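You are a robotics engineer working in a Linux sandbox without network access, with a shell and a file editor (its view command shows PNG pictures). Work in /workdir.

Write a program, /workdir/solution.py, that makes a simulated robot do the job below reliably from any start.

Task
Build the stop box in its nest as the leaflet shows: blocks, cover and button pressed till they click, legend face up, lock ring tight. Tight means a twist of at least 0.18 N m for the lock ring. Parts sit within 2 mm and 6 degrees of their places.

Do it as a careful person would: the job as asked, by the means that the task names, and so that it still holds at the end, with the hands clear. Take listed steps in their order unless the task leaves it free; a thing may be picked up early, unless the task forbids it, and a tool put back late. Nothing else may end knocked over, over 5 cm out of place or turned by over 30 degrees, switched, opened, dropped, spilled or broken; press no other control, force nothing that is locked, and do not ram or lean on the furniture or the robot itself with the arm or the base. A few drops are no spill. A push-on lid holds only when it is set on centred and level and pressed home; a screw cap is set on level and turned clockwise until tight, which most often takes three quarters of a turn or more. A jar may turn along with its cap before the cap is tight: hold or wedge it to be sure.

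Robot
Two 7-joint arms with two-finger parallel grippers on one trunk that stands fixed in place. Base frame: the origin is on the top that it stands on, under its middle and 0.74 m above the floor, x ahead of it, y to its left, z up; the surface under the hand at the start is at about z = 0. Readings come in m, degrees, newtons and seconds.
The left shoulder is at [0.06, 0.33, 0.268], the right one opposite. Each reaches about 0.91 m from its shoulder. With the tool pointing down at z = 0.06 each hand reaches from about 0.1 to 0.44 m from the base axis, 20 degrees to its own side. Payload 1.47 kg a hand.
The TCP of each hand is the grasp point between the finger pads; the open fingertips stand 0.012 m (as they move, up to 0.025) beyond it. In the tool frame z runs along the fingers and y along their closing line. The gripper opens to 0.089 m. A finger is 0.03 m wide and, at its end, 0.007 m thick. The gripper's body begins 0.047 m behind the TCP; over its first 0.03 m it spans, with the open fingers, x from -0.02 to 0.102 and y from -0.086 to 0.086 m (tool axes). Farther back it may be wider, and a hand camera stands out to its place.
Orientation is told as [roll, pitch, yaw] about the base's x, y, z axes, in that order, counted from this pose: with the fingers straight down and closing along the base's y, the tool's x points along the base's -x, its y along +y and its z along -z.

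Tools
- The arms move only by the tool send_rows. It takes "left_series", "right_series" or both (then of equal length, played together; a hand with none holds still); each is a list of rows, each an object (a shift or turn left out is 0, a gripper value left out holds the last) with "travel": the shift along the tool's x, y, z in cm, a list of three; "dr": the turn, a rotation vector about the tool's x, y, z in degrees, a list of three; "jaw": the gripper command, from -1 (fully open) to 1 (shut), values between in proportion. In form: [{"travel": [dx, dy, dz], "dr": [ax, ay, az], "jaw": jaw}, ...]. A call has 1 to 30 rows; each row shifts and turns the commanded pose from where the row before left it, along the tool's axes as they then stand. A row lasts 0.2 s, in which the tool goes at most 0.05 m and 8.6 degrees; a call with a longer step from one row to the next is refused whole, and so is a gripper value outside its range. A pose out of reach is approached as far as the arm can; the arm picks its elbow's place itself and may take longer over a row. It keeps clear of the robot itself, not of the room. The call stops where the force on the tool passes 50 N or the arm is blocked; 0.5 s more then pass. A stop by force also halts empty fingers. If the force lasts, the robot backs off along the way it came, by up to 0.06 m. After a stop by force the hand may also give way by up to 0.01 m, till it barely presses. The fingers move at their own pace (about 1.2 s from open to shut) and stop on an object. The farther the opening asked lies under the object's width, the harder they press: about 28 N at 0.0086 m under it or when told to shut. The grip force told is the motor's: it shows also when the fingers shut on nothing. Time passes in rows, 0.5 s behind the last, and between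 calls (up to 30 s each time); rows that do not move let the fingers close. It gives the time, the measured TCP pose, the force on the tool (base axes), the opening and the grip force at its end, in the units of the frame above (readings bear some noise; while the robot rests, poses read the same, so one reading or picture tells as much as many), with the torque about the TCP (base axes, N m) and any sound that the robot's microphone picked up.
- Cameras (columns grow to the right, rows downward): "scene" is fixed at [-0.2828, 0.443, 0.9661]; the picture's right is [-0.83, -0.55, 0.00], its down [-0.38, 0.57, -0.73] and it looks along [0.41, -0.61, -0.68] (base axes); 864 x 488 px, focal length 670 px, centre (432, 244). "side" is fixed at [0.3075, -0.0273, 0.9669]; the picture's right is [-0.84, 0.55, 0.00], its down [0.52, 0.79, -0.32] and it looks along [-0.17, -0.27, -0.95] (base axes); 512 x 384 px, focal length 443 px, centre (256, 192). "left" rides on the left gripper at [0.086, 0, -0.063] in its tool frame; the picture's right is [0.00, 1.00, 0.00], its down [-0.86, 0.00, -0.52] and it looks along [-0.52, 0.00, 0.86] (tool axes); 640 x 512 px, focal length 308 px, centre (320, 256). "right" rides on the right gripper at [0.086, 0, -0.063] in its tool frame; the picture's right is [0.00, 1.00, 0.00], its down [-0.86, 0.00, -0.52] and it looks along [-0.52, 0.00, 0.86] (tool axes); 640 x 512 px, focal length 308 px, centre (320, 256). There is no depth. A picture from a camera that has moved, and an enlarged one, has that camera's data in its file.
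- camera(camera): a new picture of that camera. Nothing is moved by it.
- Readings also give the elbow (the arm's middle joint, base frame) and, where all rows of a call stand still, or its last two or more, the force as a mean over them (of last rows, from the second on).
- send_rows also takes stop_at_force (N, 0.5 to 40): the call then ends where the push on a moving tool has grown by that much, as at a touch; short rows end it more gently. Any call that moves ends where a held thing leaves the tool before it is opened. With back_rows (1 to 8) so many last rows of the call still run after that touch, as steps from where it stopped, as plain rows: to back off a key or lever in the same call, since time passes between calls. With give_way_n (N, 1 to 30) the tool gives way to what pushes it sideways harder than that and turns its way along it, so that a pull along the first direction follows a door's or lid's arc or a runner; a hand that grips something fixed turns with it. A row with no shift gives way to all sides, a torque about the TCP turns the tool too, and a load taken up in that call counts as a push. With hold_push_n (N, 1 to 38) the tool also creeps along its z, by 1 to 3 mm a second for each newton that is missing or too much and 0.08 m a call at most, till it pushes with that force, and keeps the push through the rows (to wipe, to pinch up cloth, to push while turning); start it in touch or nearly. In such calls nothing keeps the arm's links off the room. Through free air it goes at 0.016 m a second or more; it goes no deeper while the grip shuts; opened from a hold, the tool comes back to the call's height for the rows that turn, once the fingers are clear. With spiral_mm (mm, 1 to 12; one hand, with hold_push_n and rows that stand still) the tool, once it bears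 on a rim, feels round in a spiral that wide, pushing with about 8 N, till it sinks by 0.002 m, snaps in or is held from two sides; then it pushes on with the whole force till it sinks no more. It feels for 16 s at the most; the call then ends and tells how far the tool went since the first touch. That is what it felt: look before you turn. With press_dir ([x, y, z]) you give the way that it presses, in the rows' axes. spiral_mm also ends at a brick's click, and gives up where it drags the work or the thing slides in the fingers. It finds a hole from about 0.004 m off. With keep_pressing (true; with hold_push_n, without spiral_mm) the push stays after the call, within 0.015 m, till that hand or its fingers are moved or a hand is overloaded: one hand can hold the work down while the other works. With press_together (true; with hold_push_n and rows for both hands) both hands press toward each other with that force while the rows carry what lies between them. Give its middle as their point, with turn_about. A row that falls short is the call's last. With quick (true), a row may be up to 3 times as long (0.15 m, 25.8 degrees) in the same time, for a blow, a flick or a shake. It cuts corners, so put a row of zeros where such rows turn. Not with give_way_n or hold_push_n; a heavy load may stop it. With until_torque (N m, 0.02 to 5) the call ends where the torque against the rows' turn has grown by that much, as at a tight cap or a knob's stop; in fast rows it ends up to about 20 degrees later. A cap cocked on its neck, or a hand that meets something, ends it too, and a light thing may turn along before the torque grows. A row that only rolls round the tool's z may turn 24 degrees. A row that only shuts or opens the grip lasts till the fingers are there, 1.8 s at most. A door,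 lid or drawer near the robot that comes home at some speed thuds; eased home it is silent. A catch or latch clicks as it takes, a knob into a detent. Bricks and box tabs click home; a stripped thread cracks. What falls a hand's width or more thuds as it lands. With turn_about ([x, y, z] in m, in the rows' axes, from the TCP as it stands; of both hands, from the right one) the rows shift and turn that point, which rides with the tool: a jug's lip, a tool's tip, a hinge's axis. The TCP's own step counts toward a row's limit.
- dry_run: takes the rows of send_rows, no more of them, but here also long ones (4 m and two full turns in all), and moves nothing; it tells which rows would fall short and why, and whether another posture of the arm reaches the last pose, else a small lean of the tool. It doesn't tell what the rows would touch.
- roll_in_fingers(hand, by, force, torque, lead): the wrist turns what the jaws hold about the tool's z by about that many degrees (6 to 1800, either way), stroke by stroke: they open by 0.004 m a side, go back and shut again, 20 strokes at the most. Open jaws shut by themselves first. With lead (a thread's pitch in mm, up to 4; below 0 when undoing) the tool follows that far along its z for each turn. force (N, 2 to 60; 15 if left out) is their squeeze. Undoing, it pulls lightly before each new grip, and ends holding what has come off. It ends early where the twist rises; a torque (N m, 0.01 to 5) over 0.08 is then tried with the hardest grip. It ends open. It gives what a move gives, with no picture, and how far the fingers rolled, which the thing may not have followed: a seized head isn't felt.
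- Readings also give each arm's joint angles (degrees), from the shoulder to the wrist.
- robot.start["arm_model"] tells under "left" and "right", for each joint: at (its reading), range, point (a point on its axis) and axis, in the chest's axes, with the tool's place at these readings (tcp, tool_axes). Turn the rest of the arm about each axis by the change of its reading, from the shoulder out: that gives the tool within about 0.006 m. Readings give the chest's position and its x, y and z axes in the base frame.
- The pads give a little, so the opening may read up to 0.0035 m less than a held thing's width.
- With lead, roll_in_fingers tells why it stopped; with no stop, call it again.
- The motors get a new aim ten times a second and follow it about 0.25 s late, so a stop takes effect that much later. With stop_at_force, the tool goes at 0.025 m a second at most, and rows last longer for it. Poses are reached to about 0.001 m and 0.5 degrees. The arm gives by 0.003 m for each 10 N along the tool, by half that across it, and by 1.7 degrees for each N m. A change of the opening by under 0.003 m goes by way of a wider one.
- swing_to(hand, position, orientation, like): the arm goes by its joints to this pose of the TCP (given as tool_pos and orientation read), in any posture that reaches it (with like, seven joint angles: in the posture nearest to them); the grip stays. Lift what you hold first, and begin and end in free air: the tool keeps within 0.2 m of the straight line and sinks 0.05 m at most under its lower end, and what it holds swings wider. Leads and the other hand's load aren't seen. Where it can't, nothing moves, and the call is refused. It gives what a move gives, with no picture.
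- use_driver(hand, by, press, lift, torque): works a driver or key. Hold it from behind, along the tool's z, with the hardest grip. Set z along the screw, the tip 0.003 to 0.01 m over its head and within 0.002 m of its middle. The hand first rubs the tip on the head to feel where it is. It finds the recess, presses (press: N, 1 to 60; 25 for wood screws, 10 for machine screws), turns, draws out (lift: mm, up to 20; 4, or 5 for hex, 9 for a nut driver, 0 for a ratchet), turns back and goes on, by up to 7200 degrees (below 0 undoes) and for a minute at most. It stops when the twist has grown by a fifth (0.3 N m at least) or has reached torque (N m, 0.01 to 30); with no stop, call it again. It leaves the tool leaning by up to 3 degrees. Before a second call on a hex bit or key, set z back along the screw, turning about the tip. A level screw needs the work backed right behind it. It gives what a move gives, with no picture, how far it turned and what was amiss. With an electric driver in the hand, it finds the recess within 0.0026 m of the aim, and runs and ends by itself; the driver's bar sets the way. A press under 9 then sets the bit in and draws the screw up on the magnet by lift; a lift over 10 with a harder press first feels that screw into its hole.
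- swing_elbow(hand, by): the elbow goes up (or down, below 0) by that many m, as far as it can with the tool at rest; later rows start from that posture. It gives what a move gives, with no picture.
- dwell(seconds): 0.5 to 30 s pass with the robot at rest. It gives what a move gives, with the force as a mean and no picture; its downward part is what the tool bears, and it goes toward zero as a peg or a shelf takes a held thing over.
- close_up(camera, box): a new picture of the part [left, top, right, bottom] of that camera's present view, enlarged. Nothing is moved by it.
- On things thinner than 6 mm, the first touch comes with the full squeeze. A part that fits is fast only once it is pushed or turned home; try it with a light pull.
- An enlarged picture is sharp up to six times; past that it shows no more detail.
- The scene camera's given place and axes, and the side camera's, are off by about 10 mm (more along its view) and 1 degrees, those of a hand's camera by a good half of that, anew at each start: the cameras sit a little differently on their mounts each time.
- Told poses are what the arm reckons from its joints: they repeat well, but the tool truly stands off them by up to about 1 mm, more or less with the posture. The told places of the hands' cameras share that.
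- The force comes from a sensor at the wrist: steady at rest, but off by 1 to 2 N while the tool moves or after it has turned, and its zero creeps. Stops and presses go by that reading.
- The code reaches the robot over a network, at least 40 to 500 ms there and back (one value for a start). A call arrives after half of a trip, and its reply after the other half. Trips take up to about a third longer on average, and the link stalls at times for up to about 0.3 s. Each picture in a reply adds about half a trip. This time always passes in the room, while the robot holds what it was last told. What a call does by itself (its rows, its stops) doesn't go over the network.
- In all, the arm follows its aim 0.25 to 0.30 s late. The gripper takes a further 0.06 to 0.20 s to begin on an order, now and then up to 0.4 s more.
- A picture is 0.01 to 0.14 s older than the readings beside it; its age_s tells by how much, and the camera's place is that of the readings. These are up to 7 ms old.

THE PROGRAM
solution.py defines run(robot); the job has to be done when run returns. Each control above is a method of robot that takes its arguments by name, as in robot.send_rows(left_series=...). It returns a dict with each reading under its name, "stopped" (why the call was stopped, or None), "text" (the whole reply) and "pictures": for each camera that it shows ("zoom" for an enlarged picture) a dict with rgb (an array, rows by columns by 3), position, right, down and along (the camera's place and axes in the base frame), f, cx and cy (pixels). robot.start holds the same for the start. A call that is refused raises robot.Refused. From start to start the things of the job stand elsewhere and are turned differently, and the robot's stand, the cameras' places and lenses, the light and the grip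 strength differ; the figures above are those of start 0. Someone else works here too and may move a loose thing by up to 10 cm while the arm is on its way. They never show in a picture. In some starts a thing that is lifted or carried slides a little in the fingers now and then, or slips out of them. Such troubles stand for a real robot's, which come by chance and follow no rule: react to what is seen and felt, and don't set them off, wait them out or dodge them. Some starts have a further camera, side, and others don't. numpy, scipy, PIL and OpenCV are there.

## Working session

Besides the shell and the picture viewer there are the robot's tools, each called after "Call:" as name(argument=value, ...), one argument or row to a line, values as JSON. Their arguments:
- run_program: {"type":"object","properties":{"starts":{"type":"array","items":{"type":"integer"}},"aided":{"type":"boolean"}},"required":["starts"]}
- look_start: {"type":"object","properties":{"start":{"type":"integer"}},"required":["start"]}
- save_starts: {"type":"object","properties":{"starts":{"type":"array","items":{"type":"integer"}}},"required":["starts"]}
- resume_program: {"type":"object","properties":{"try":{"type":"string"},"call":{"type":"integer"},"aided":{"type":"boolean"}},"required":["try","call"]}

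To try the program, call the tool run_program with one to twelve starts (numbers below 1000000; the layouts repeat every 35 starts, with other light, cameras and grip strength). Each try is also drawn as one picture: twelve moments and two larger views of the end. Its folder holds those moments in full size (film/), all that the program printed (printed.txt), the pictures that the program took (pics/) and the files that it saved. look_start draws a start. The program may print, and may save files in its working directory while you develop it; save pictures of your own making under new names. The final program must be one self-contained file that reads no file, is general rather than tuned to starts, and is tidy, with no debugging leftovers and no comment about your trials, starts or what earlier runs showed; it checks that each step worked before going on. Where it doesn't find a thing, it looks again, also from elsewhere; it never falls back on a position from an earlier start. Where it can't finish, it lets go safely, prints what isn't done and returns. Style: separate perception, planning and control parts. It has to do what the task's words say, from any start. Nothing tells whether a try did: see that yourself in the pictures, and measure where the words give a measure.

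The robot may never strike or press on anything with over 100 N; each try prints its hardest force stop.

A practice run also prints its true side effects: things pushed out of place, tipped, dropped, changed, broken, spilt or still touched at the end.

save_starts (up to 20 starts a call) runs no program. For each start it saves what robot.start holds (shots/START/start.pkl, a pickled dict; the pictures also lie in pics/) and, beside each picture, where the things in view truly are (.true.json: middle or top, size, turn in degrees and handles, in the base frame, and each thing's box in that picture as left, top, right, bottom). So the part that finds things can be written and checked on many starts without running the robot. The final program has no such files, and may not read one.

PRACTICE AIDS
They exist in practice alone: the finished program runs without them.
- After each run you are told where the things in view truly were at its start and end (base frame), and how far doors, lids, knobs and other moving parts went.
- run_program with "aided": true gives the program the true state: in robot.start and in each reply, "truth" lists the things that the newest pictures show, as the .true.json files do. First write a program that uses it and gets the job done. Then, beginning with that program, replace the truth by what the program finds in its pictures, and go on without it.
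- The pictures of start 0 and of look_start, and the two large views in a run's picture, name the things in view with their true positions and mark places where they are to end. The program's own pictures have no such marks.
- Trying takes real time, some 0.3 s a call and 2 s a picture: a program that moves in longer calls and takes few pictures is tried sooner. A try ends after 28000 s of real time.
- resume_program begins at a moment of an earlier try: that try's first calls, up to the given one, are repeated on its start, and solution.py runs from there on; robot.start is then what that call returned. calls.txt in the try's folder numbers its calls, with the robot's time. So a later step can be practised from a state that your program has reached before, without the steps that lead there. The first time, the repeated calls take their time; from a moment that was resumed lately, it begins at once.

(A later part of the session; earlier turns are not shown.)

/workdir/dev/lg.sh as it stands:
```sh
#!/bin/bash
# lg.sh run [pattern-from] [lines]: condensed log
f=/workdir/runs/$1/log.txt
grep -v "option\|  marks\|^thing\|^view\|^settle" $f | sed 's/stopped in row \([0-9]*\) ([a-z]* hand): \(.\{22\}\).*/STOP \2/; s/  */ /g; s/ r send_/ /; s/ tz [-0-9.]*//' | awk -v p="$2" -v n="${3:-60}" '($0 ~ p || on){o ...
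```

```bash
cd /workdir; cat src/50_arm.py; cat src/25_kinds.py
```

```text
# ======================================================================================
# Control: one arm with its gripper and camera
# ======================================================================================

class Arm:
    """Speaks to the robot for one arm, and keeps track of the pose that it was last told."""

    def __init__(self, robot, side, readings):
        self.robot, self.side, self.readings = robot, side, readings
        chest = shift(*np.multiply(robot.start["chest position"], 1000))
        chest[:3, :3] = np.transpose(robot.start["chest axes"])
        self.chain = Chain(robot.start["arm_model"][side], chest)
        self.camera = Camera()
        self.aim = self.pose
        self.sounds = []

    def reading(self, name):
        return self.readings[f"{self.side}_{name}"]

    @property
    def pose(self):
        pose = shift(*np.multiply(self.reading("tool_pos"), 1000))
        pose[:3, :3] = Rotation.from_euler("xyz", self.reading("orientation"), degrees=True).as_matrix()
        return pose @ POINT_DOWN

    @property
    def gap(self):
        return self.reading("finger_gap") * 1000

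    @property
    def joints(self):
        return np.array(self.reading("joint angles"))

    @property
    def twist(self):
        """The torque that resists a clockwise turn, seen from above."""
        return self.reading("torque")[2]

    def call(self, control, **arguments):
        reply = getattr(self.robot, control)(**arguments)
        self.readings.update(reply)
        for heard in re.findall(r"^heard: (.*)", reply["text"], re.MULTILINE):
            self.sounds += heard.split(", ")
        log_call(self, control, arguments, reply)  #D
        return reply

    def send(self, rows, **options):
        return self.call("send_rows", **{f"{self.side}_series": rows}, **options)

    def rows(self, poses, step, swing):
        """Rows that lead from the aim through these poses, each within a step and a swing."""
        rows, here = [], self.aim
        for goal in poses:
            start = here
            count = int(np.ceil(max(distance(here, goal) / step, angle_between(here, goal) / swing, 1e-6)))
            for i in range(count):
                there = blend(start, goal, (i + 1) / count)
                travel, rotation = moved(inverse(here), there[:3, 3]).round(1), turn_between(here, there).round(1)
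                rows.append({"travel": (travel / 10).tolist(), "dr": rotation.tolist()})
                here = here @ shift(*travel) @ turn(*rotation)
        return rows

    def follow(self, *poses, step=25.0, swing=8.0, gap=None, **options):
        """Moves through poses in straight lines and tells whether the last one was reached."""
        rows = self.rows(poses, step, swing)
        if gap is not None:
            rows[0]["jaw"] = self.jaw(gap)
        return self.play(rows, **options) and self.arrived(poses[-1])

    def play(self, rows, **options):
        """Sends any number of rows and tells whether they ran to their end."""
        for first in range(0, len(rows), 30):
            if self.send(rows[first:first + 30], **options)["stopped"]:
                self.aim = self.pose
                return False
        for row in rows:
            self.aim = self.aim @ shift(*np.multiply(row["travel"], 10)) @ turn(*row["dr"])
        return True

    def roll(self, angle, swing, sink=0.0, **options):
        """Turns about the tool's axis, clockwise from above, by a swing to a row; tells whether it got there."""
        row = {"travel": [0, 0, sink / 10], "dr": [0, 0, float(np.copysign(swing, angle))]}
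        return self.play([row] * round(abs(angle) / swing), **options)

    def swing(self, pose, halvings=2):
        """Goes to a pose by the joints, in halves if the tool would sag too far; tells whether it got there."""
        joints = self.chain.posture(pose)
        if joints is None:
            return False
        angles = Rotation.from_matrix((pose @ POINT_DOWN)[:3, :3]).as_euler("xyz", degrees=True)
        try:
            self.call("swing_to", hand=self.side, position=(pose[:3, 3] / 1000).tolist(),
                      orientation=angles.tolist(), like=joints.tolist())
        except self.robot.Refused:
            note("refused", halvings, vec(pose), joints)  #D
            middle = self.chain.forward((joints + self.joints) / 2)[0]
            middle[2, 3] = max(middle[2, 3], min(pose[2, 3], self.aim[2, 3]))
            return halvings > 0 and self.swing(middle, halvings - 1) and self.swing(pose, halvings - 1)
        self.aim = pose
        return self.arrived(pose)

    def arrived(self, pose):
        there = distance(self.pose, pose) < 2.5 and angle_between(self.pose, pose) < 2
        if not there:
            self.aim = self.pose
        return there

    def dry_run(self, *poses):
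        return self.robot.dry_run(**{f"{self.side}_series": self.rows(poses, 1000, 170)})["text"]

    def can_follow(self, *poses):
        """Whether the tool gets through poses in straight lines."""
        return "fall short" not in self.dry_run(*poses)

    def can_reach(self, pose):
        """Whether the tool gets to a pose in any posture."""
        return "no clear posture" not in self.dry_run(pose)

    @staticmethod
    def jaw(gap):
        return float(np.clip(1 - 2 * gap / FULL_GAP, -1, 1))

    def set_gap(self, gap):
        self.send([{"jaw": self.jaw(gap)}])

    def weigh(self):
        """The downward force on the tool at rest."""
        self.call("dwell", seconds=1)
        return -self.reading("contact_force")[2]

    def look(self, around=None, radius=0.0):
        """A picture from the hand's camera: its whole view, or enlarged round a point."""
        if around is None:
            picture = self.call("camera", camera=self.side)["pictures"][self.side]
        else:
            picture = self.call("close_up", camera=self.side, box=self.frame(around, radius))["pictures"]["zoom"]
        left, _, right = np.linalg.svd(np.column_stack([picture[axis] for axis in ("right", "down", "along")]))
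        tool = self.pose
        tool[:3, :3] = left @ right @ CAMERA_MOUNT[:3, :3].T
        log_view(self, picture, tool)  #D
        return View(picture, tool, self.gap, self.camera)

    def frame(self, point, radius):
        """The box of the camera's view that holds a ball."""
        told = self.robot.start["pictures"][self.side]
        size = np.array(told["rgb"].shape[1::-1])
        x, y, depth = moved(inverse(self.pose @ self.camera.mount), point)
        depth = max(depth, 30.0)
        half = np.minimum(size / size[1] * told["f"] * radius / depth, size / 2)
        middle = np.clip((told["cx"] + told["f"] * x / depth, told["cy"] + told["f"] * y / depth), half, size - half)
        return [int(round(limit)) for limit in (*(middle - half), *(middle + half))]


# ======================================================================================
# The things of the job
# ======================================================================================

@dataclass
class Grip:
    """How a part is held to fit it: where the fingertips go and to which side the camera stands, in its frame."""
    tips: tuple
    side: float
    width: float

    @property
    def tool(self):
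        return hand_at(*self.tips, self.side) @ shift(z=-fingertip(self.width))


@dataclass
class Faces:
    """Two opposite faces by which a part can be moved. Their frame lies midway, with y from one to the other."""
    frame: np.ndarray
    width: float
    size: tuple

    @cached_property
    def points(self):
        x, z = np.mgrid[-0.45:0.45:7j, -0.45:0.45:7j].reshape(2, -1)
        return moved(self.frame, np.c_[x * self.size[0], 0 * x, z * self.size[1]])


def diameters(height, width, size):
    return [Faces(shift(z=height) @ turn(z=angle), width, size) for angle in range(0, 180, 15)]


@dataclass(eq=False)
class Kind:
    """A kind of thing: how it looks and how it is held."""
    name: str
    solid: Solid
    colours: tuple = ()  # the main one first
    channels: np.ndarray = None
    period: int = 0  # the least turn about its z axis that leaves its shape the same; 0 for a round one
    grips: tuple = ()
    faces: tuple = ()
    flip: np.ndarray = None  # a half turn that leaves its outline about the same
    rolls: tuple = (np.eye(4),)  # other turns that hardly change its outline
    marks: tuple = ()  # points that look dark and tell its sides apart, the ways they face, and the marks' width
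    lettered: bool = False
    thin: bool = False
    steady: float = 6  # the lean from which it safely settles upright
    supports: tuple = (0,)  # the heights at which it may be laid out
    weight: float = 0.1  # N

    def period_at(self, pose):
        """The least turn on the table that leaves it the same as it lies."""
        return self.period if abs(pose[2, 2]) > 0.999 else 360

    def alike(self, pose):
        """The poses in which it fills the same space."""
        return [pose @ turn(z=angle) for angle in range(0, 360, self.period or 15)]

    def turn_between(self, first, second):
        """The angle between two poses, leaving out turns that do not change its outline."""
        return min(angle_between(first, pose) for side in (second, second @ self.flip) for pose in self.alike(side))


@dataclass(eq=False)
class Thing:
    kind: Kind
    pose: np.ndarray
    exact: bool = False  # whether the pose was measured from several sides

    @property
    def middle(self):
        return moved(self.pose, self.kind.solid.middle)

    @property
    def cloud(self):
        return moved(self.pose, self.kind.solid.cloud)


def flip_at(height):
    return shift(z=2 * height) @ turn(x=180)


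def spots(xs, ys, z, facing=UP):
    points = np.array([(x, y, z) for x in xs for y in ys], float)
    return points, np.tile(facing, (len(points), 1))


def round_spots(radius, height):
    points = lathe((radius, height), sides=16)
    return points, points * (1, 1, 0) / radius + (0, 0, 0.3)


def marks(width, *groups):
    return *(np.vstack(column) for column in zip(*groups)), width


BLOCK_TRAITS = dict(
    grips=[Grip((7, 0, 31), 0, 34)],
    faces=[Faces(shift(z=20), 34, (12, 40)), Faces(shift(z=20) @ turn(z=90), 12, (34, 40)),
           Faces(shift(z=22) @ turn(x=90), 43, (5, 8))],
    flip=flip_at(20.2),
    marks=marks(0, spots((-1, 1), (-2, 2), 44), *(spots([2.5 * way], (-2, 0, 2), 42, (way, 0, 0)) for way in (1, -1)),
                *(spots((-1.2, 0, 1.2), [4 * way], 42, (0, way, 0)) for way in (1, -1))))
KINDS = {kind.name: kind for kind in (
    Kind("nest", NEST, (WHITE, GREY, DARK), HUE, 90, weight=0.7),
    Kind("stand", STAND, (DARK,), weight=0),
    Kind("rim", RIM, channels=BRIGHTNESS),
    Kind("slot", SLOT, channels=BRIGHTNESS),
    Kind("red block", BLOCK, (RED,), HUE, 180, **BLOCK_TRAITS),
    Kind("green block", BLOCK, (GREEN,), HUE, 180, **BLOCK_TRAITS),
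    Kind("gland", GLAND, (DARK, GREY, SHADE), BRIGHTNESS, 360,
         grips=[Grip((8.5, 0, 10.5), side, 26.2) for side in (180, 0)],
         faces=[Faces(shift(z=10.3), 26, (9, 20)), Faces(shift(8, 0, 10.3) @ turn(x=90), 20.5, (25, 11)),
                Faces(shift(12.2, 0, 10.1) @ turn(z=90), 33.8, (7, 7))],
         rolls=[shift(z=10.25) @ turn(x=angle) @ shift(z=-10.25) for angle in range(0, 180, 15)],
         flip=flip_at(10.25), marks=marks(1.5, spots((-1.9, 1.9), range(-8, 9, 2), 0, (0, 0, -1)))),
    Kind("cover", COVER, (YELLOW,), HUE, 90, weight=0.55, steady=36,
         grips=[Grip((0, 0, 14), 0, 68)], faces=[Faces(shift(z=20) @ turn(z=angle), 68, (40, 26)) for angle in (0, 90)],
         flip=flip_at(19.3), marks=marks(0, round_spots(11.1, 41))),
    Kind("legend", LEGEND, (YELLOW,), HUE, 0,
         grips=[Grip((0, 0, -1.5), 0, 58)], faces=diameters(1.5, 58, (6, 3)), flip=flip_at(1.45), supports=(16, 0),
         lettered=True, thin=True, steady=78,
         marks=marks(1.5, spots(np.arange(-15.5, 15, 2), (20.5, 22), 2.9),
                     spots(np.arange(-8.5, 10, 2), (-21.5, -18.5), 2.9))),
    Kind("ring", RING, (DARK, GREY, SHADE), BRIGHTNESS, 0,
         grips=[Grip((0, 0, 3), 0, 32.8)], faces=diameters(5, 32.8, (5, 10)), flip=flip_at(5)),
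    Kind("button", BUTTON, (RED,), HUE, 0,
         grips=[Grip((0, 0, 10), 0, 39.6)], faces=diameters(17, 39.6, (5, 9)),
         flip=flip_at(17.5), marks=marks(11, spots((-2, 2), (-2, 2), 0, (0, 0, -1)))))}
```

```bash
cd /workdir; cat src/00_head.py src/10_shapes.py; dev/lg.sh 051_start197 "^STEP red" 70
```

```text
"""Builds the emergency stop box in its nest.

Lengths are in mm and angles in degrees; only the class Arm speaks the robot's units.
A pose is a 4 x 4 matrix, in the base frame unless its name says otherwise.
"""
import heapq
import re
from collections import Counter
from dataclasses import dataclass
from functools import cached_property, partial
from itertools import combinations, islice, product
from operator import itemgetter

import cv2
import numpy as np
from scipy import ndimage
from scipy.optimize import linear_sum_assignment
from scipy.spatial import ConvexHull, cKDTree
from scipy.spatial.transform import Rotation

SCORE = itemgetter(0)  # of a pair that begins with its score


# ======================================================================================
# Geometry
# ======================================================================================

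def shift(x=0.0, y=0.0, z=0.0):
    pose = np.eye(4)
    pose[:3, 3] = x, y, z
    return pose


def turn(x=0.0, y=0.0, z=0.0):
    """The turn given by a rotation vector."""
    pose = np.eye(4)
    pose[:3, :3] = cv2.Rodrigues(np.radians([x, y, z]))[0]
    return pose


def motion(vector):
    """A shift followed by a turn, from six numbers."""
    return shift(*vector[:3]) @ turn(*vector[3:6])


def inverse(pose):
    back = np.eye(4)
    back[:3, :3] = pose[:3, :3].T
    back[:3, 3] = -pose[:3, :3].T @ pose[:3, 3]
    return back


def moved(pose, points):
    return np.asarray(points, float) @ pose[:3, :3].T + pose[:3, 3]


def turn_between(first, second):
    """The rotation vector from one pose to another, in the axes of the first."""
    return Rotation.from_matrix(first[:3, :3].T @ second[:3, :3]).as_rotvec(degrees=True)


def angle_between(first, second):
    return np.linalg.norm(turn_between(first, second))


def distance(first, second):
    return np.linalg.norm(first[:3, 3] - second[:3, 3])


def apart(first, second):
    """The distance of two points as seen from above."""
    return np.hypot(first[0] - second[0], first[1] - second[1])


def blend(first, second, share):
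    between = first @ turn(*turn_between(first, second) * share)
    between[:3, 3] += (second[:3, 3] - first[:3, 3]) * share
    return between


def heading(pose):
    return np.degrees(np.arctan2(pose[1, 0], pose[0, 0]))


def lean(pose):
    """How far a pose's z axis is from straight up."""
    return np.degrees(np.arccos(np.clip(pose[2, 2], -1, 1)))


def wrap(angle, period=360):
    return (angle + period / 2) % period - period / 2


def box(xs, ys, zs, chamfer=0.0):
    """The corners of a box, given by its two limits along each axis."""
    corners = np.array([(x, y, z) for x in xs for y in ys for z in zs], float)
    if not chamfer:
        return corners
    inward = np.sign(corners.mean(0) - corners) * chamfer
    return np.vstack([corners + inward * (1 - axis) for axis in np.eye(3)])


def lathe(*profile, sides=48):
    """The corners of a body round the z axis, from (radius, height) pairs."""
    angles = np.linspace(0, 2 * np.pi, sides, endpoint=False)
    return np.array([(r * np.cos(a), r * np.sin(a), z) for r, z in profile for a in angles])


def at_height(pose, height):
    return shift(z=height - pose[2, 3]) @ pose


def stood(pose):
    """The nearest pose that stands upright on the table."""
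    return shift(*pose[:2, 3]) @ turn(z=heading(pose))


POINT_DOWN = turn(y=180)


def hand_at(x, y, z, side, tilt=0.0):
    """The tool pointing down with its camera toward side; a tilt leans the wrist the camera's way."""
    return shift(x, y, z) @ turn(z=side) @ turn(y=tilt) @ turn(z=180) @ POINT_DOWN


# ======================================================================================
# Shapes of the parts and of the hand
# ======================================================================================

class Solid:
    """A union of convex pieces that tells which of its edges an eye sees.

    Blank pieces hide edges but have none of their own. Marks are further edges, each a closed or
    open line of points with the direction that it faces. A bore is given by its two rims.
    """

    def __init__(self, pieces, blanks=(), marks=(), bore=(), creases=False, spacing=1.5):
        self.pieces = list(pieces) + list(blanks)
        self.bore = bore
        self.corners = np.vstack(self.pieces)
        self.middle = (self.corners.min(0) + self.corners.max(0)) / 2
        self.radius = np.linalg.norm(self.corners - self.middle, axis=1).max()
        hulls = [ConvexHull(piece) for piece in self.pieces]
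        self.planes = [np.unique(hull.equations.round(6), axis=0) for hull in hulls]
        lines = [line for hull in hulls[:len(pieces)] for line in self._hull_edges(hull, creases)]
        for points, facing in marks:
            points = np.asarray(points, float)
            lines += [(a, b, facing, facing, True) for a, b in zip(points, points[1:])]
        samples = []
        for a, b, left, right, sharp in lines:
            length = np.linalg.norm(b - a)
            count = int(round(length / spacing + 0.2))
            samples += [np.r_[a + (b - a) * (i + 0.5) / count, (b - a) / length, left, right, sharp]
                        for i in range(count)]
        self.samples = np.array(samples).reshape(-1, 13)

    @staticmethod
    def _hull_edges(hull, creases):
        for face, neighbours in enumerate(hull.neighbors):
            for other in neighbours[neighbours > face]:
                left, right = hull.equations[[face, other], :3]
                if left @ right < 0.9999:
                    a, b = hull.points[np.intersect1d(hull.simplices[face], hull.simplices[other])]
                    yield a, b, left, right, creases and left @ right < 0.6

    @cached_property
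    def cloud(self):
        """Points that fill the solid."""
        points = [self.corners]
        for piece, planes in zip(self.pieces, self.planes):
            steps = [slice(low + 0.1, high - 0.1, 1j * (2 + (high - low) // 5))
                     for low, high in zip(piece.min(0), piece.max(0))]
            grid = np.mgrid[tuple(steps)].reshape(3, -1).T
            points.append(grid[(grid @ planes[:, :3].T + planes[:, 3]).max(1) < 0])
        return np.vstack(points)

    def crossed(self, points, eye):
        """For each line of sight: whether the solid lies before the point, and whether behind it."""
        before, behind = np.zeros((2, len(points)), bool)
        for planes in self.planes:
            height = points @ planes[:, :3].T + planes[:, 3] + 0.05
            slope = (eye - points) @ planes[:, :3].T + 1e-12
            reach = -height / slope
            enter = np.where(slope < 0, reach, -np.inf).max(1)
            leave = np.where(slope > 0, reach, np.inf).min(1)
            before |= (enter < leave) & (leave > 0)
            behind |= (enter < leave) & (leave <= 0)
        return before, behind

    def edges(self, eye):
        """Points on the visible edges, their directions, their outward normals, which are outline."""
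        points, along, left, right = (self.samples[:, i:i + 3] for i in (0, 3, 6, 9))
        sight = eye - points
        sight /= np.linalg.norm(sight, axis=1, keepdims=True)
        faces = np.stack([(left * sight).sum(1), (right * sight).sum(1)])
        contour = faces.prod(0) < 0
        chosen = np.flatnonzero(contour | (faces.min(0) > 0.15) & (self.samples[:, 12] > 0))
        before, behind = self.crossed(points[chosen], eye)
        chosen, behind = chosen[~before], behind[~before]
        return points[chosen], along[chosen], (left + right)[chosen], contour[chosen] & ~behind


UP = (0, 0, 1)


def circle(radius, height):
    points = lathe((radius, height))
    return np.vstack([points, points[:1]])


def along_x(points):
    return moved(turn(y=90), points)


def rim_marks():
    """The edges of the base's rim: the inner ones, and the outer ones as seen from across the base."""
    marks = []
    for wall in (turn(z=angle) for angle in (0, 90, 180, 270)):
        for ends in ((-28, -13), (13, 28)):
            marks.append((moved(wall, [(31.15, y, 36) for y in ends]), UP))
            marks.append((moved(wall, [(34.15, y, 36) for y in ends]), moved(wall, (-0.93, 0, -0.37))))
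    return marks


def slot_marks():
    """The sides of the slot, on both faces of its wall and across the rim."""
    marks = []
    for y in (-10, 10):
        marks += [([(31, y, 20), (31, y, 35)], (-1, 0, 0)), ([(34, y, 20), (34, y, 35)], (1, 0, 0)),
                  ([(31, y, 36), (34, y, 36)], UP)]
    return marks


# Each part stands on z = 0 of its own frame. The base's frame lies on the table under its middle,
# with x toward the slot; the gland's lies under its groove, with x toward its nose.
BLOCK = Solid([box((-6.05, 6.05), (-17.1, 17.1), (0, 40.4), 1.1)], blanks=[box((-2.5, 2.5), (-4, 4), (39, 44))])
GLAND = Solid([box((-4.7, -1.7), (-13.1, 13.1), (0, 20.7)), box((1.7, 4.7), (-13.1, 13.1), (0, 20.7)),
               along_x(lathe((11.65, 4.7), (11.65, 21), sides=6) @ turn(z=30)[:3, :3]) + (0, 0, 10.1),
               along_x(lathe((8.7, 21), (8.7, 26), (3.7, 29.2), sides=32)) + (0, 0, 10.1)],
              blanks=[box((-1.8, 1.8), (-9.7, 9.7), (0, 20.7))], creases=True)
COVER = Solid([box((-34.15, 34.15), (-34.15, 34.15), (5.2, 33.4), 1.5),
               lathe((11.1, 33.4), (11.1, 45.6), (10.1, 47), sides=32)],
              blanks=[lathe((5, 47), (5, 61), sides=12)])
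LEGEND = Solid([lathe((28.7, 0), (29.25, 0.55), (29.25, 2.35), (28.7, 2.9), sides=72)],
               bore=(circle(11.3, 0), circle(11.3, 2.9)))
RING = Solid([lathe((16.1, 0), (16.1, 10))], marks=[(circle(12.4, 10), UP), (circle(12.4, 0), (0, 0, -1))],
             bore=(circle(10, 0), circle(10, 10)), creases=True)
BUTTON = Solid([lathe((20.2, 12.5), (20.2, 21.5), (15, 26.5), (8, 27.7), (2, 28), sides=64),
                lathe((10.4, 0), (10.4, 12.5), sides=32)])
WALLS = [moved(turn(z=angle), box((31, 34.5), (-34.5, 34.5), (6, 36))) for angle in (0, 90, 180, 270)]
NEST = Solid([box((-55.35, 55.35), (-55.35, 55.35), (0, 6))],
             blanks=[*WALLS, box((-40, 40), (-40, 40), (6, 16))], spacing=3)
STAND = Solid([], blanks=[box((-28, 28), (-28, 28), (0, 7)), lathe((16, 7), (16, 16), sides=12),
                          lathe((11, 16), (11, 22), sides=12)])
RIM = Solid([], blanks=[box((-30, 30), (-30, 30), (6, 7))], marks=rim_marks(), spacing=2)
SLOT = Solid([], blanks=[box((-30, 30), (-30, 30), (6, 7))], marks=slot_marks(), spacing=1)
TRUNK = Solid([], blanks=[lathe((50, 0), (50, 62), sides=24), box((-60, 78), (-26, 26), (100, 127)),
                          lathe((20, 0), (20, 600), sides=12)])

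FULL_GAP = 88.7
CAMERA_MOUNT = shift(86, 0, -63) @ turn(y=-31.16) @ turn(z=90)


def fingertip(gap):
    """How far the fingertips stand beyond the TCP: they swing on links of 55 mm."""
    return np.sqrt(55 ** 2 - (35.47 - (FULL_GAP - gap) / 2) ** 2) - 31.04


def fingers(gap):
    """The two fingers in the tool's frame."""
    tip, inner = fingertip(gap), gap / 2
    one = [box((-14.5, 14.5), (inner, inner + 6), (tip - 37, tip)),
           box((-16, 16), (inner + 5, inner + 12), (tip - 45, tip - 16)),
           box((-18, 18), (inner + 3, inner + 24), (tip - 80, tip - 38))]
    return Solid([], blanks=one + [piece * (1, -1, 1) for piece in one])

STEP red block
GRASP red block right [ 170.08 -454.08 0. -3. ] lean 0 tool [ 169.68 -461.81 48.87 -93. ] tilt 15 12 28 False cost 5
 47.4  4 [ 332.8 -365.2 150.1 -90. ] F [ 0.5 -0.5 -0.1] gap 88.8 0.0 J [-34 1 161 82]
 49.1  1 [ 332.9 -365.2 149.8 -89.9] F [ 0.1 -0.1 -0.6] gap 28.0 0.1 J [-34 1 161 82]
 51.1 r swing 0 [ 168.7 -479.5 149.6 -92.9] F [-0.1 -0.3 -0.5] gap 28.0 0.0 J [-45 0 166 27]
 52.3  2 [ 168.7 -479. 104.1 -92.9] F [ 0.1 -0.4 -0.2] gap 28.0 0.1 J [-39 0 170 26]
fit red block [ 0.25 -0.47 0. -0. 0. 0.88] 1.0
truth red block err [0.33 0.44 0. ] yaw -0.1 tilt 0 lean 0.0 [0.0, 0.044]
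GRASP red block right [ 169.33 -453.56 0. 9.88] lean 0 tool [ 170.65 -461.18 48.87 -80.12] tilt 15 12 28 False cost 5
 55.0  2 [ 168.7 -479.4 149.6 -92.9] F [ 0. -0.2 -0.2] gap 28.0 0.1 J [-45 -1 166 27]
 56.0 r swing 0 [ 173.7 -479. 149.7 -80.2] F [ 0.4 0. -0.2] gap 28.0 0.1 J [-43 -1 164 19]
 57.3  2 [ 173.7 -479. 103.6 -80.3] F [-0.1 0. -0.1] gap 28.0 0.1 J [-37 -1 169 19]
fit red block [-0.05 -0.5 -0. -0. 0. -0.01] 1.0
truth red block err [ 0.28 -0.05 0. ] yaw -0.1 tilt 0 lean 0.0 [0.0, 0.044]
 60.0 r dwell 0 [ 173.7 -479.2 103.8 -80.3] F [ 0.1 -0.3 0. ] gap 28.0 0.1 J [-37 -1 169 19]
 60.9  1 [ 173.7 -479.1 103.8 -80.3] F [ 0.1 -0.4 0. ] gap 28.0 0.0 J [-37 -1 169 19]
 64.0  12 [ 170.6 -461.1 48.1 -80.3] F [0.6 0.3 0.2] gap 28.0 0.1 J [-29 -1 176 18]
 65.5  1 [ 170.6 -461.1 48.1 -80.3] F [0.7 0.1 0.4] gap 12.0 22.0 J [-29 -1 176 18]
 66.8  3 [ 170.7 -461.7 53.5 -80.3] F [ 0. -0.2 -0.7] gap 12.0 21.7 J [-31 -1 176 18]
 68.5  5 [ 173.4 -479.5 104. -80.3] F [-0.4 -0.4 -1. ] gap 12.0 22.0 J [-37 -2 169 19]
 70.0  2 [ 173.6 -478.9 149.9 -80.3] F [ 0. -0.5 -1.2] gap 12.0 22.4 J [-43 -2 164 20]
 71.4 r swing 0 [ 230.4 -440.4 150.4 -20. ] F [-0.1 0.1 -0.6] gap 12.0 21.7 J [-37 0 161 -9]
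 72.6 r swing 0 [ 230.3 -530.8 149.8 -20.2] F [-0.4 0. -1.2] gap 12.0 22.2 J [-24 -1 152 -20]
 74.0  3 [ 231. -530.5 93.4 -20.2] F [-0.4 -0.1 -0.9] gap 12.0 22.2 J [-16 -2 156 -19]
 76.5  8 [ 231. -530.5 56.1 -20.2] F [ 0. -0.5 0.6] gap 12.0 22.0 J [ -9 -2 158 -18]
 78.4  9 [ 231. -530.4 48.1 -20.2] F [ 0. -0.3 0.2] gap 12.0 21.9 J [ -8 -2 158 -17] STOP the force on the tool 
 79.7  1 [ 231. -530.4 48.1 -20.2] F [ 0.3 -0.3 -0.1] gap 28.0 0.0 J [ -8 -2 158 -17]
PUT ASIDE [ 224.11 -527.87 0.03 69.8 ] lean 0 True
 81.2  4 [ 230.5 -529.8 103.5 -20.1] F [-0.2 -0.4 -0.5] gap 28.0 0.0 J [-18 -2 156 -19]
GRASP red block right [ 224.11 -527.87 0. 69.8 ] lean 0 tool [ 226.53 -521.3 54.36 69.8 ] tilt 0 34 49 True cost -15
 82.9  2 [ 229.7 -529.9 150.8 -20.1] F [ 0. -0.6 -0.6] gap 28.0 0.1 J [-24 -2 152 -20]
 84.2  1 [ 229.6 -529.9 150.5 -20.1] F [ 0. -0.5 -1.1] gap 49.2 0.2 J [-24 -2 152 -20]
 87.0 r swing 0 [ 226.7 -521.6 149.6 69.9] F [-0.2 0.2 -0.3] gap 49.2 0.0 J [ -40 -2 165 -118]
 88.2  2 [ 226.5 -521. 109.5 69.7] F [-0.4 -0.1 0.3] gap 49.2 0.1 J [ -35 -3 169 -117]
fit red block [-0.16 0.76 -0. -0. -0. 0.05] 1.0
truth red block err [-0.05 -0.11 -0. ] yaw -0.2 tilt 0 lean 0.0 [0.0, 0.044]
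 90.8 r dwell 0 [ 226.4 -521. 109.7 69.8] F [-0.3 -0.2 0. ] gap 49.2 0.0 J [ -35 -3 169 -117]
 91.7  1 [ 226.4 -521. 109.7 69.8] F [-0.5 -0.2 0. ] gap 49.2 0.0 J [ -35 -3 169 -117]
 95.0  13 [ 225.9 -521.5 53.8 69.8] F [0. 0.2 0. ] gap 49.2 0.0 J [ -22 -4 172 -117]
 96.5  1 [ 226. -521.6 54.1 69.8] F [0.1 0.1 0.4] gap 34.0 21.8 J [ -22 -4 172 -117]
 97.6  2 [ 225.8 -521.3 59.3 69.8] F [-0.1 0. -0.4] gap 34.0 22.5 J [ -24 -4 172 -117]
 99.1  4 [ 226.3 -521.2 109.8 69.8] F [-0.2 -0.5 0.2] gap 34.0 21.6 J [ -35 -3 169 -117]
 100.4  2 [ 226.1 -521.6 150.1 69.8] F [ 0. -0.6 -0.2] gap 34.0 23.0 J [ -40 -3 165 -117]
 105.2 r swing 0 [ 333.5 -356.6 149.8 -89.6] F [-0.3 -0.5 -0.4] gap 34.0 22.4 J [-34 1 161 84]
FAULT red block [ 333.5 -356.6 149.8 -89.6]
 106.8  4 [ 342.3 -364. 152.5 -80.8] F [ 0.1 0.4 -0.2] gap 40.0 0.0 J [-23 6 151 85] heard: thud
 107.7  1 [ 342.2 -364. 152.5 -80.8] F [0.3 0. 0.1] gap 40.0 0.2 J [-23 6 151 85]
 108.5  1 [ 342.2 -364. 152.5 -80.8] F [ 0.3 -0.2 -0.3] gap 40.0 0.1 J [-23 6 151 85]
 110.0  1 [ 342.2 -364. 152.5 -80.8] F [ 0.6 -0.1 -0.3] gap 0.0 20.2 J [-23 6 151 85]
 111.0  1 [ 342.2 -364. 152.5 -80.8] F [ 0.6 -0.2 0. ] gap 0.0 20.2 J [-23 6 151 85]
 112.5  1 [ 342.2 -364. 152.4 -80.8] F [ 0.3 -0.3 0. ] gap 38.0 0.1 J [-23 6 151 85]
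SLIPPED red block
MISHAP the red block slipped out of the fingers
LEAD red block [ 333.3 -349.43 32. ]
 114.7  1 [ 342. -364. 152.4 -80.8] F [ 0. 0. -0.1] gap 88.8 0.0 J [-23 6 151 85]
 116.4 r swing 0 [ 339.7 -338.3 150. -119.9] F [-0.2 -0.3 0.3] gap 88.8 0.0 J [-29 0 157 128]
 117.7  2 [ 339.4 -338.7 121.1 -119.8] F [-0.2 -0.4 0.2] gap 88.4 0.1 J [-25 0 159 128]
 119.2  2 [ 339.1 -338.2 150.5 -119.8] F [-0.1 -0.3 0. ] gap 88.8 0.0 J [-29 0 157 128]
 122.6 r swing 0 [ 320.6 -349.7 149.9 0.1] F [-0.2 -0.2 0. ] gap 88.8 0.2 J [-47 -5 170 -2]
 123.8  2 [ 320.8 -349.6 121.2 0. ] F [-0.1 -0.5 -0.1] gap 88.4 0.1 J [-42 -5 173 -2]
 125.4  2 [ 320.3 -349.2 149.6 0.1] F [-0.4 -0.3 -0.2] gap 88.4 0.1 J [-47 -5 170 -2]
 128.9 r swing 0 [ 339.6 -360. 150.3 119.8] F [-0.3 -0.1 0.1] gap 88.4 0.0 J [ -28 1 156 -135]
 130.1  2 [ 339.2 -360.4 121.1 119.8] F [-0.3 -0.5 0.6] gap 88.4 0.1 J [ -24 1 158 -136]
locate red block 1.73 flat 0.75 [ 333.11 -352.14 25.15] lean 90.2 180.0
truth red block err [-3.89 -0.14 0.15] yaw 54.8 tilt 90 lean 90.2 [0.019, 0.031]
 143.1  2 [ 339. -360.5 150. 119.8] F [ 0.2 -0.7 -0.3] gap 88.4 0.0 J [ -28 0 156 -135]
 146.6 r swing 0 [ 290.2 -523.1 379.5 -40. ] F [ 0.2 -0.3 -0.2] gap 88.8 0.0 J [-33 -1 122 0]
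GRASP red block right [ 355.1 -352.52 25.24 -96.19] lean 90 tool [ 333.03 -352.14 42.89 -90.98] tilt 0 43 51 False cost 107
 150.0  1 [ 290.3 -523. 379.4 -39.9] F [ 0.7 -0.2 -0.1] gap 51.6 0.1 J [-33 -1 122 0]
 152.6 r swing 0 [ 332.5 -352.3 149.6 -90.8] F [-0.2 -0.6 0. ] gap 51.6 0.2 J [-35 1 161 86]
```

```bash
cd /workdir; grep -E "^(GRASP|MISHAP|locate|NOT FREE|HEAVY|PUT|LEAD|FAULT|SLIPPED)|STOP|heard" runs/051_start197/printed.txt | cut -c1-190 | head -90; cat src/37_locate.py; cat dev/t_fault.py
```

```text
# ======================================================================================
# Perception: parts that have fallen or been moved, and may lie any way up
# ======================================================================================

def evidence(view, kind, known):
    """The pixels of a kind's colour: those of no known thing, the others, and how the rest speaks against it."""
    coloured, (covered, taken) = view.colours == kind.colours[0], np.zeros((2, *view.colours.shape), bool)
    for thing in known:
        if view.inside(view.project(thing.middle), -200):
            shape = grown(view.silhouette(thing.kind.solid, thing.pose), 2.5 * view.scale(thing.middle))
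            covered |= shape
            if thing.kind.colours[:1] == kind.colours[:1]:
                taken |= shape
    own = coloured & ~taken
    if GREY in kind.colours:
        own |= (view.colours == GREY) & ~covered & grown(ndimage.binary_opening(own), 5 * view.focal / view.pose[2, 3])
    unsure = covered | np.isin(view.colours, (*kind.colours, SHADE, DARK))
    return own, coloured & taken, np.where(own | coloured | (view.colours == HIDDEN), 0, np.where(unsure, 0.4, 1))


def strays(views, kind, known):
    """Points at which two or more views show a patch of a kind's colour, each with how plainly they do."""
    masks, radius = [evidence(view, kind, known)[0] for view in views], kind.solid.radius
    fills = [ndimage.uniform_filter(mask * np.float32(1), int(1.5 * radius * view.focal / view.pose[2, 3]))
             for view, mask in zip(views, masks)]
    for view, mask in zip(views, masks):
        _, _, boxes, middles = cv2.connectedComponentsWithStats(closed(mask, 2).view(np.uint8))
        for (_, _, width, height, area), pixel in zip(boxes[1:], middles[1:]):
            points = np.array([view.on_level(pixel, level) for level in range(3, 110, 4)])
            across = 2 * radius * view.scale(points[0])
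            if 0.25 < max(width, height) / across < 2 and area > max(0.025 * across ** 2, 15):
                agreed = sum((sample(fill, other.project(points)[None])[0] * other.inside(other.project(points))
                              for other, fill in zip(views, fills) if other is not view), np.zeros(len(points)))
                if agreed.max() > 0.06:
                    yield agreed.max() * min(area / across ** 2, 0.25), points[agreed.argmax()]


class Cutout:
    """A small copy of the evidence that a view gives round a point."""
    RADIUS, SIZE = 22, 80

    def __init__(self, view, kind, point, known):
        self.view, self.kind = view, kind
        self.zoom = self.RADIUS / (view.scale(point) * kind.solid.radius)
        self.corner = view.project(point) * self.zoom - self.SIZE / 2
        window = np.c_[self.zoom * np.eye(2), -self.corner]
        self.own, self.taken, self.against = (
            cv2.warpAffine(ndimage.uniform_filter(layer.astype(np.float32), 3), window, (self.SIZE, self.SIZE))
            for layer in evidence(view, kind, known))
        grid, middle = np.mgrid[:self.SIZE, :self.SIZE][::-1].T.swapaxes(0, 1), np.full(2, self.SIZE / 2)
        for _ in range(6):
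            near = self.own * (np.linalg.norm(grid - middle, axis=2) < 1.2 * self.RADIUS)
            middle = (np.tensordot(near, grid) + middle) / (near.sum() + 1)
        self.own, self.middle = near, (middle + self.corner) / self.zoom

    def overlap(self, pose):
        shape = self.view.silhouette(self.kind.solid, pose, self.corner, self.own.shape, self.zoom)
        taken = self.taken[shape].sum()
        return (self.own[shape].sum() + 0.45 * taken) / (self.own.sum() + taken + self.against[shape].sum() + 20)


def crossing(cutouts, near):
    """The point nearest to the lines of sight through the middles of the patches."""
    weights, target = 0.01 * np.eye(3), 0.01 * np.asarray(near)
    for cutout in cutouts:
        eye = cutout.view.pose[:3, 3]
        ray = cutout.view.on_level(cutout.middle, 0) - eye
        across = np.eye(3) - np.outer(ray, ray) / (ray @ ray)
        weights, target = weights + across, target + across @ eye
    return np.linalg.solve(weights, target)


def attitudes(kind):
    """Turns that bring a shape into every attitude, about 16 degrees apart."""
    for index in range(80 if kind.period else 160):
        leant = turn(z=137.5 * index) @ turn(y=np.degrees(np.arccos(1 - (index + 0.5) / 80)))
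        yield from (leant @ turn(z=spin) for spin in range(0, kind.period or 1, 15))


def outline_poses(views, kind, point, known):
    """The few poses whose silhouettes agree best with the views, and a function that rates a pose by that."""
    for _ in range(2):
        cutouts = [Cutout(view, kind, point, known) for view in views]
        point = crossing(cutouts, point)
    centre = shift(*kind.solid.cloud[len(kind.solid.corners):].mean(0))

    def rate(pose):
        return np.mean([cutout.overlap(pose) for cutout in cutouts])

    def climb(pose):
        best = rate(pose)
        for step in (3, 1.5, 0.7):
            for move in np.tile(np.vstack([np.eye(6), -np.eye(6)]) * step * (1, 1, 1, 3, 3, 3), (3, 1)):
                nearby = pose @ centre @ motion(move) @ inverse(centre)
                score = rate(nearby)
                best, pose = (score, nearby) if score > best else (best, pose)
        return pose

    starts, poses = [], [shift(*point) @ turned @ inverse(centre) for turned in attitudes(kind)]
    for pose in sorted(poses, key=rate, reverse=True):
        if len(starts) < 8 and not any(kind.turn_between(pose, other) < 25 for other in starts):
            starts.append(pose)
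    return sorted(map(climb, starts), key=rate, reverse=True)[:3], rate


def fit_in_views(views, kind, pose, screens, free):
    """Fits a thing to the edges of several views, free in all directions or only on the table."""
    middle = moved(pose, kind.solid.middle)
    frame = pose @ shift(*kind.solid.middle) if free else shift(*middle)
    spread = (2, 2, 2, 6, 6, 6 if kind.period else FIXED) if free else table_spread(kind, pose)

    def place(values):
        return frame @ motion(values) @ inverse(frame) @ pose

    sights = [Sight(view, kind.solid, lambda values, back=inverse(view.pose): back @ place(values), kind.channels,
                    screens, slack=0.3) for view in views]
    values, shares = fit_edges(sights, spread, (2.5, 2, 1.5, 1, 0.7))
    return np.mean(shares), place(values)


def laid_flat(kind, pose):
    """The nearest pose that lies on the table with one of its axes straight up."""
    axis = pose[:3, np.abs(pose[2, :3]).argmax()]
    righting = np.eye(4)
    righting[:3, :3] = Rotation.align_vectors([UP], [axis * np.sign(axis[2])])[0].as_matrix()
    middle = moved(pose, kind.solid.middle)
    pose = shift(*middle) @ righting @ shift(*-middle) @ pose
    return stood(pose) if lean(pose) < 1 else shift(z=-moved(pose, kind.solid.corners)[:, 2].min()) @ pose


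def perches(seat):
    """Poses of a part that has dropped onto its seat, or hangs level or askew on what stands there."""
    askew = [turn(x=x, y=y) for x, y in ((18, 0), (-18, 0), (0, 18), (0, -18))]
    return [seat, shift(z=7) @ seat, shift(z=14) @ seat] + [shift(z=10) @ seat @ turned for turned in askew]


def darkness(view, width):
    """How much each pixel looks like part of a dark mark that many pixels wide; with no width, like black plastic."""
    if not width:
        return np.select([view.colours == colour for colour in (DARK, GREY, SHADE)], [1, 0.7, 0.4]).astype(np.float32)
    depth = ndimage.black_tophat(np.log(view.smooth.max(2) + 8), int(1.5 * width) + 3)
    return np.minimum(ndimage.maximum_filter(depth, 4) / 0.4, 1)


def marks_seen(views, kind, poses):
    """For each pose, how dark the views are where its marks would show; 0 if they would be hidden."""
    points, normals, width = kind.marks
    totals = np.zeros(len(poses))
    for view in views:
        dark = darkness(view, width * view.scale(poses[0][:3, 3]))
        for index, pose in enumerate(poses):
            eye = moved(inverse(pose), view.pose[:3, 3])
            sight = (eye - points) / np.linalg.norm(eye - points, axis=1, keepdims=True)
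            seen = ((sight * normals).sum(1) > 0.2) & ~kind.solid.crossed(points, eye)[0]
            totals[index] += np.mean(seen * (sample(dark, view.project(moved(pose, points))[None])[0] - 0.4))
    return totals / len(views)


def read_marks(views, kind, pose):
    """How plainly the views show a part's marks, and its pose with any lettering turned as they show it."""
    turned = [pose @ turn(z=angle) for angle in range(360 if kind.lettered else 1)]
    seen = marks_seen(views, kind, turned)
    best = ndimage.gaussian_filter1d(seen, 3, mode="wrap").argmax()
    note("   marks %.2f lean %.0f" % (seen.max(), lean(pose)))  #D
    return seen.max(), turned[best]


def hangs_free(thing, known):
    """Whether a thing would touch neither the table nor a known thing."""
    gaps = cKDTree(np.vstack([other.cloud for other in known])).query(thing.cloud)[0]
    return min(thing.cloud[:, 2].min(), gaps.min()) > 6


def locate(views, kind, point, known, guesses):
    """How well several close views show a part at about a point, from 0 to 2, and that part.

    guesses are poses that it may have; a part without marks is taken to be the same way up as in the first.
    """
    if len(views) < 2:
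        return 0, None
    point = max(strays(views, kind, known), default=(0, point),
                key=lambda stray: stray[0] / (20 + apart(stray[1], point)))[1]
    poses, rate = outline_poses(views, kind, point, known)
    hiding = [(thing.kind.solid, thing.pose) for thing in known]

    def fitted(pose, free=True):
        share, pose = fit_in_views(views, kind, pose, hiding, free)
        sunk = max(-1.5 - moved(pose, kind.solid.corners)[:, 2].min(), 0)
        note("   option share %.2f iou %.2f sunk %.1f lean %.0f" % (share, rate(pose), sunk, lean(pose)))  #D
        return share + rate(pose) - 0.05 * sunk, pose

    def with_marks(score, pose):
        if not kind.marks:
            return pose[:3, 2] @ guesses[0][:3, 2], pose
        seen, pose = read_marks(views, kind, pose)
        return score + 1.2 * seen, pose

    def best_fit(starts, free):
        """The best fit from some starts, and its pose turned the way up that the marks tell."""
        best = max((fitted(pose, free) for pose in starts), key=SCORE)
        best = max(best, fitted(best[1], free), key=SCORE)
        flipped = fitted(best[1] @ kind.flip if free else laid_flat(kind, best[1] @ kind.flip), free)
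        return max(best[0], flipped[0]), max(with_marks(*best), with_marks(*flipped), key=SCORE)[1]

    starts = [*(pose @ roll for pose in poses for roll in kind.rolls), *guesses]
    score, pose = best_fit(starts, free=True)
    flat_score, flat = best_fit([laid_flat(kind, start) for start in (pose, *starts[::3])], free=False)
    note("locate", kind.name, "%.2f flat %.2f" % (score, flat_score), moved(pose, kind.solid.middle), "lean %.1f %.1f" % (lean(pose), lean(flat)))  #D
    if flat_score > score - (0.3 if kind.turn_between(flat, pose) < 20 else 0.05):
        return max(score, flat_score), Thing(kind, flat, exact=lean(flat) > 1)
    thing = Thing(kind, pose, exact=True)
    return score - 0.3 * hangs_free(thing, known), thing



# Practice only: makes carried parts fall, to exercise the recovery.
_Hands = Hands
class Hands(_Hands):
    def survey(self, kinds):
        nest = _Hands.survey(self, kinds)
        self.rng = np.random.default_rng(int(self.arm.camera.mount[0, 3] * 1e5) + FAULT_SEED)
        names = FAULT_KINDS or list(self.rng.choice(["red block", "green block", "gland", "cover", "legend", "ring", "button"], FAULT_COUNT, replace=False))
        self.faults = {n: int(self.rng.choice(FAULT_WHEN)) for n in names}
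        note("FAULTS", self.faults)
        return nest
    def check_load(self):
        load, arm = self.load, self.arm
        if load and load.grasp.final and load.kind.name in self.faults:
            self.faults[load.kind.name] -= 1
            if self.faults[load.kind.name] <= 0:
                del self.faults[load.kind.name]
                note("FAULT", load.kind.name, vec(arm.pose))
                high = arm.pose[2, 3] > 140
                way = self.rng.uniform(-24, 24, 2) * high
                rows = arm.rows([shift(*way, 3) @ arm.aim @ turn(*self.rng.uniform(-1, 1, 3) * (14, 14, 20) * high)], 8, 5)
                rows[0]["jaw"] = arm.jaw(load.width + 6)
                arm.play(rows); arm.set_gap(load.width + 6); arm.follow(shift(z=0 if high else 40) @ arm.aim); arm.set_gap(0)
        _Hands.check_load(self)
```

```bash
cd /workdir; ls runs/051_start197/film runs/051_start197/pics | head -80; cat dev/mv.py; grep -l "thread" runs/05*/printed.txt runs/04*/printed.txt
```

```text
runs/051_start197/film:
00_0s.png
01_25s.png
02_51s.png
03_76s.png
04_100s.png
05_129s.png
06_160s.png
07_208s.png
08_260s.png
09_338s.png
10_425s.png
11_506s.png

runs/051_start197/pics:
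000_left.json
000_left.png
000_right.json
000_right.png
000_scene.json
000_scene.png
000_side.json
000_side.png
008_right.json
008_right.png
011_right.json
011_right.png
015_right.json
015_right.png
018_right.json
018_right.png
021_right.json
021_right.png
025_right.json
025_right.png
030_zoom.json
030_zoom.png
033_zoom.json
033_zoom.png
039_zoom.json
039_zoom.png
046_zoom.json
046_zoom.png
059_zoom.json
059_zoom.png
069_zoom.json
069_zoom.png
103_zoom.json
103_zoom.png
130_zoom.json
130_zoom.png
137_zoom.json
137_zoom.png
144_zoom.json
144_zoom.png
174_zoom.json
174_zoom.png
181_zoom.json
181_zoom.png
187_zoom.json
187_zoom.png
219_zoom.json
219_zoom.png
225_zoom.json
225_zoom.png
232_zoom.json
232_zoom.png
260_zoom.json
260_zoom.png
266_zoom.json
266_zoom.png
272_zoom.json
272_zoom.png
300_zoom.json
300_zoom.png
307_zoom.json
307_zoom.png
313_zoom.json
313_zoom.png
341_zoom.json
from devlib import *
# mv.py run:i run:j ... : show views from several runs
ims=[]
for a in sys.argv[1:]:
    run,i=a.split(':'); r,s=run.split('/'); V,get=run_views(f'{r}_start{s}'); v=get(int(i))
    im=draw(v,[(KINDS[n].solid,T) for n,T in v.info.get('items',[])]).copy(); cv2.putText(im,a,(5,20),0,.7,(255,255,255),2); ims.append(im)
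save('o.png',montage(ims,3 if len(ims)!=4 else 2,(560,448) if len(ims)>2 else None))
```

```bash
cd /workdir; cat dev/lg.sh; ls runs/051_start197 | head -30; cat dev/log.py
```

```text
#!/bin/bash
# lg.sh run [pattern-from] [lines]: condensed log
f=/workdir/runs/$1/log.txt
grep -v "option\|  marks\|^thing\|^view\|^settle" $f | sed 's/stopped in row \([0-9]*\) ([a-z]* hand): \(.\{22\}\).*/STOP \2/; s/  */ /g; s/ r send_/ /; s/ tz [-0-9.]*//' | awk -v p="$2" -v n="${3:-60}" '($0 ~ p || on){on=1; if(c++<n) print}' | cut -c1-170
calls.txt
film
film.png
log.txt
pics
printed.txt
solution.py
views.pkl


import pickle, time, traceback
np.set_printoptions(precision=2, suppress=True, linewidth=200)
LOG = open("log.txt", "w"); VIEWS = []; T0 = time.time()
def vec(T): return np.r_[T[:3, 3], heading(T)]
def note(*words): print(*words, file=LOG, flush=True)
def log_call(arm, control, arguments, reply):
    if control in ("camera", "close_up"): return
    extra = [l[:110] for l in reply["text"].split("\n") if l.startswith(("heard", "stopped"))]
    rows = arguments.get(arm.side + "_series", [])
    note("   ", reply["t"], arm.side[0], control[:5], len(rows), vec(arm.pose), "F", np.array(arm.reading("contact_force")), "tz", arm.twist,
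         "gap %.1f" % arm.gap, arm.reading("grip_force"), "J", np.round(arm.reading("joint angles")).astype(int)[[1, 2, 3, 6]], *extra)
def log_view(arm, picture, tool):
    note("view", len(VIEWS))
    VIEWS.append(dict(f=picture["f"], cx=picture["cx"], cy=picture["cy"], tool=tool, gap=arm.gap, side=arm.side, mount=arm.camera.mount,
                      tint=(arm.camera.table_tint, arm.camera.contrast), truth=arm.readings.get("truth")))
    pickle.dump(VIEWS, open("views.pkl", "wb"))
def log_things(hands):
    for t in hands.planner.loose: note("thing", t.kind.name, vec(t.pose), round(getattr(t, "score", 0), 2))
def log_truth(hands, kind, pose):
    key = {"red block": "red contact", "green block": "green contact", "cover": "box cover", "ring": "lock ring"}.get(kind.name, kind.name)
    c = moved(pose, kind.solid.middle); VIEWS[-1].setdefault("items", []).append((kind.name, pose)); pickle.dump(VIEWS, open("views.pkl", "wb"))
    ts = [t for t in hands.arm.readings.get("truth") or [] if key in t["name"]]
    if ts:
        t = min(ts, key=lambda t: np.linalg.norm(np.multiply(t["centre"], 1000) - c))
        note("truth", kind.name, "err", c - np.multiply(t["centre"], 1000), "yaw %.1f" % wrap(heading(pose) - t["yaw"], kind.period or 360), "tilt", t["tilt"], "lean %.1f" % lean(pose), t["foot_top_z"])
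_run = run
def run(robot):
    try: _run(robot)
    except Exception: note(traceback.format_exc()); raise
    finally: note("real time %.0f" % (time.time() - T0))
def log_aim(hands, view, held, box):
    kind = hands.load.kind; log_truth(hands, kind, view.tool @ held)
    truth = hands.arm.readings.get("truth") or []
    key = {"red block": "red contact", "green block": "green contact", "cover": "box cover", "ring": "lock ring"}.get(kind.name, kind.name)
    c = moved(view.tool @ held, kind.solid.middle); R = view.tool[:3, :3].T
    ts = [np.multiply(t["centre"], 1000) for t in truth if key in t["name"]]
    bs = [np.multiply(t["centre"], 1000) for t in truth if "box base" in t["name"]]
    if ts and bs:
        e = c - min(ts, key=lambda t: np.linalg.norm(t - c)); b = box[:3, 3] - bs[0]
        note("AIMERR", kind.name, "part", R @ e, "box", (R @ b)[:2], "rel", (R @ (b - e))[:2])
```

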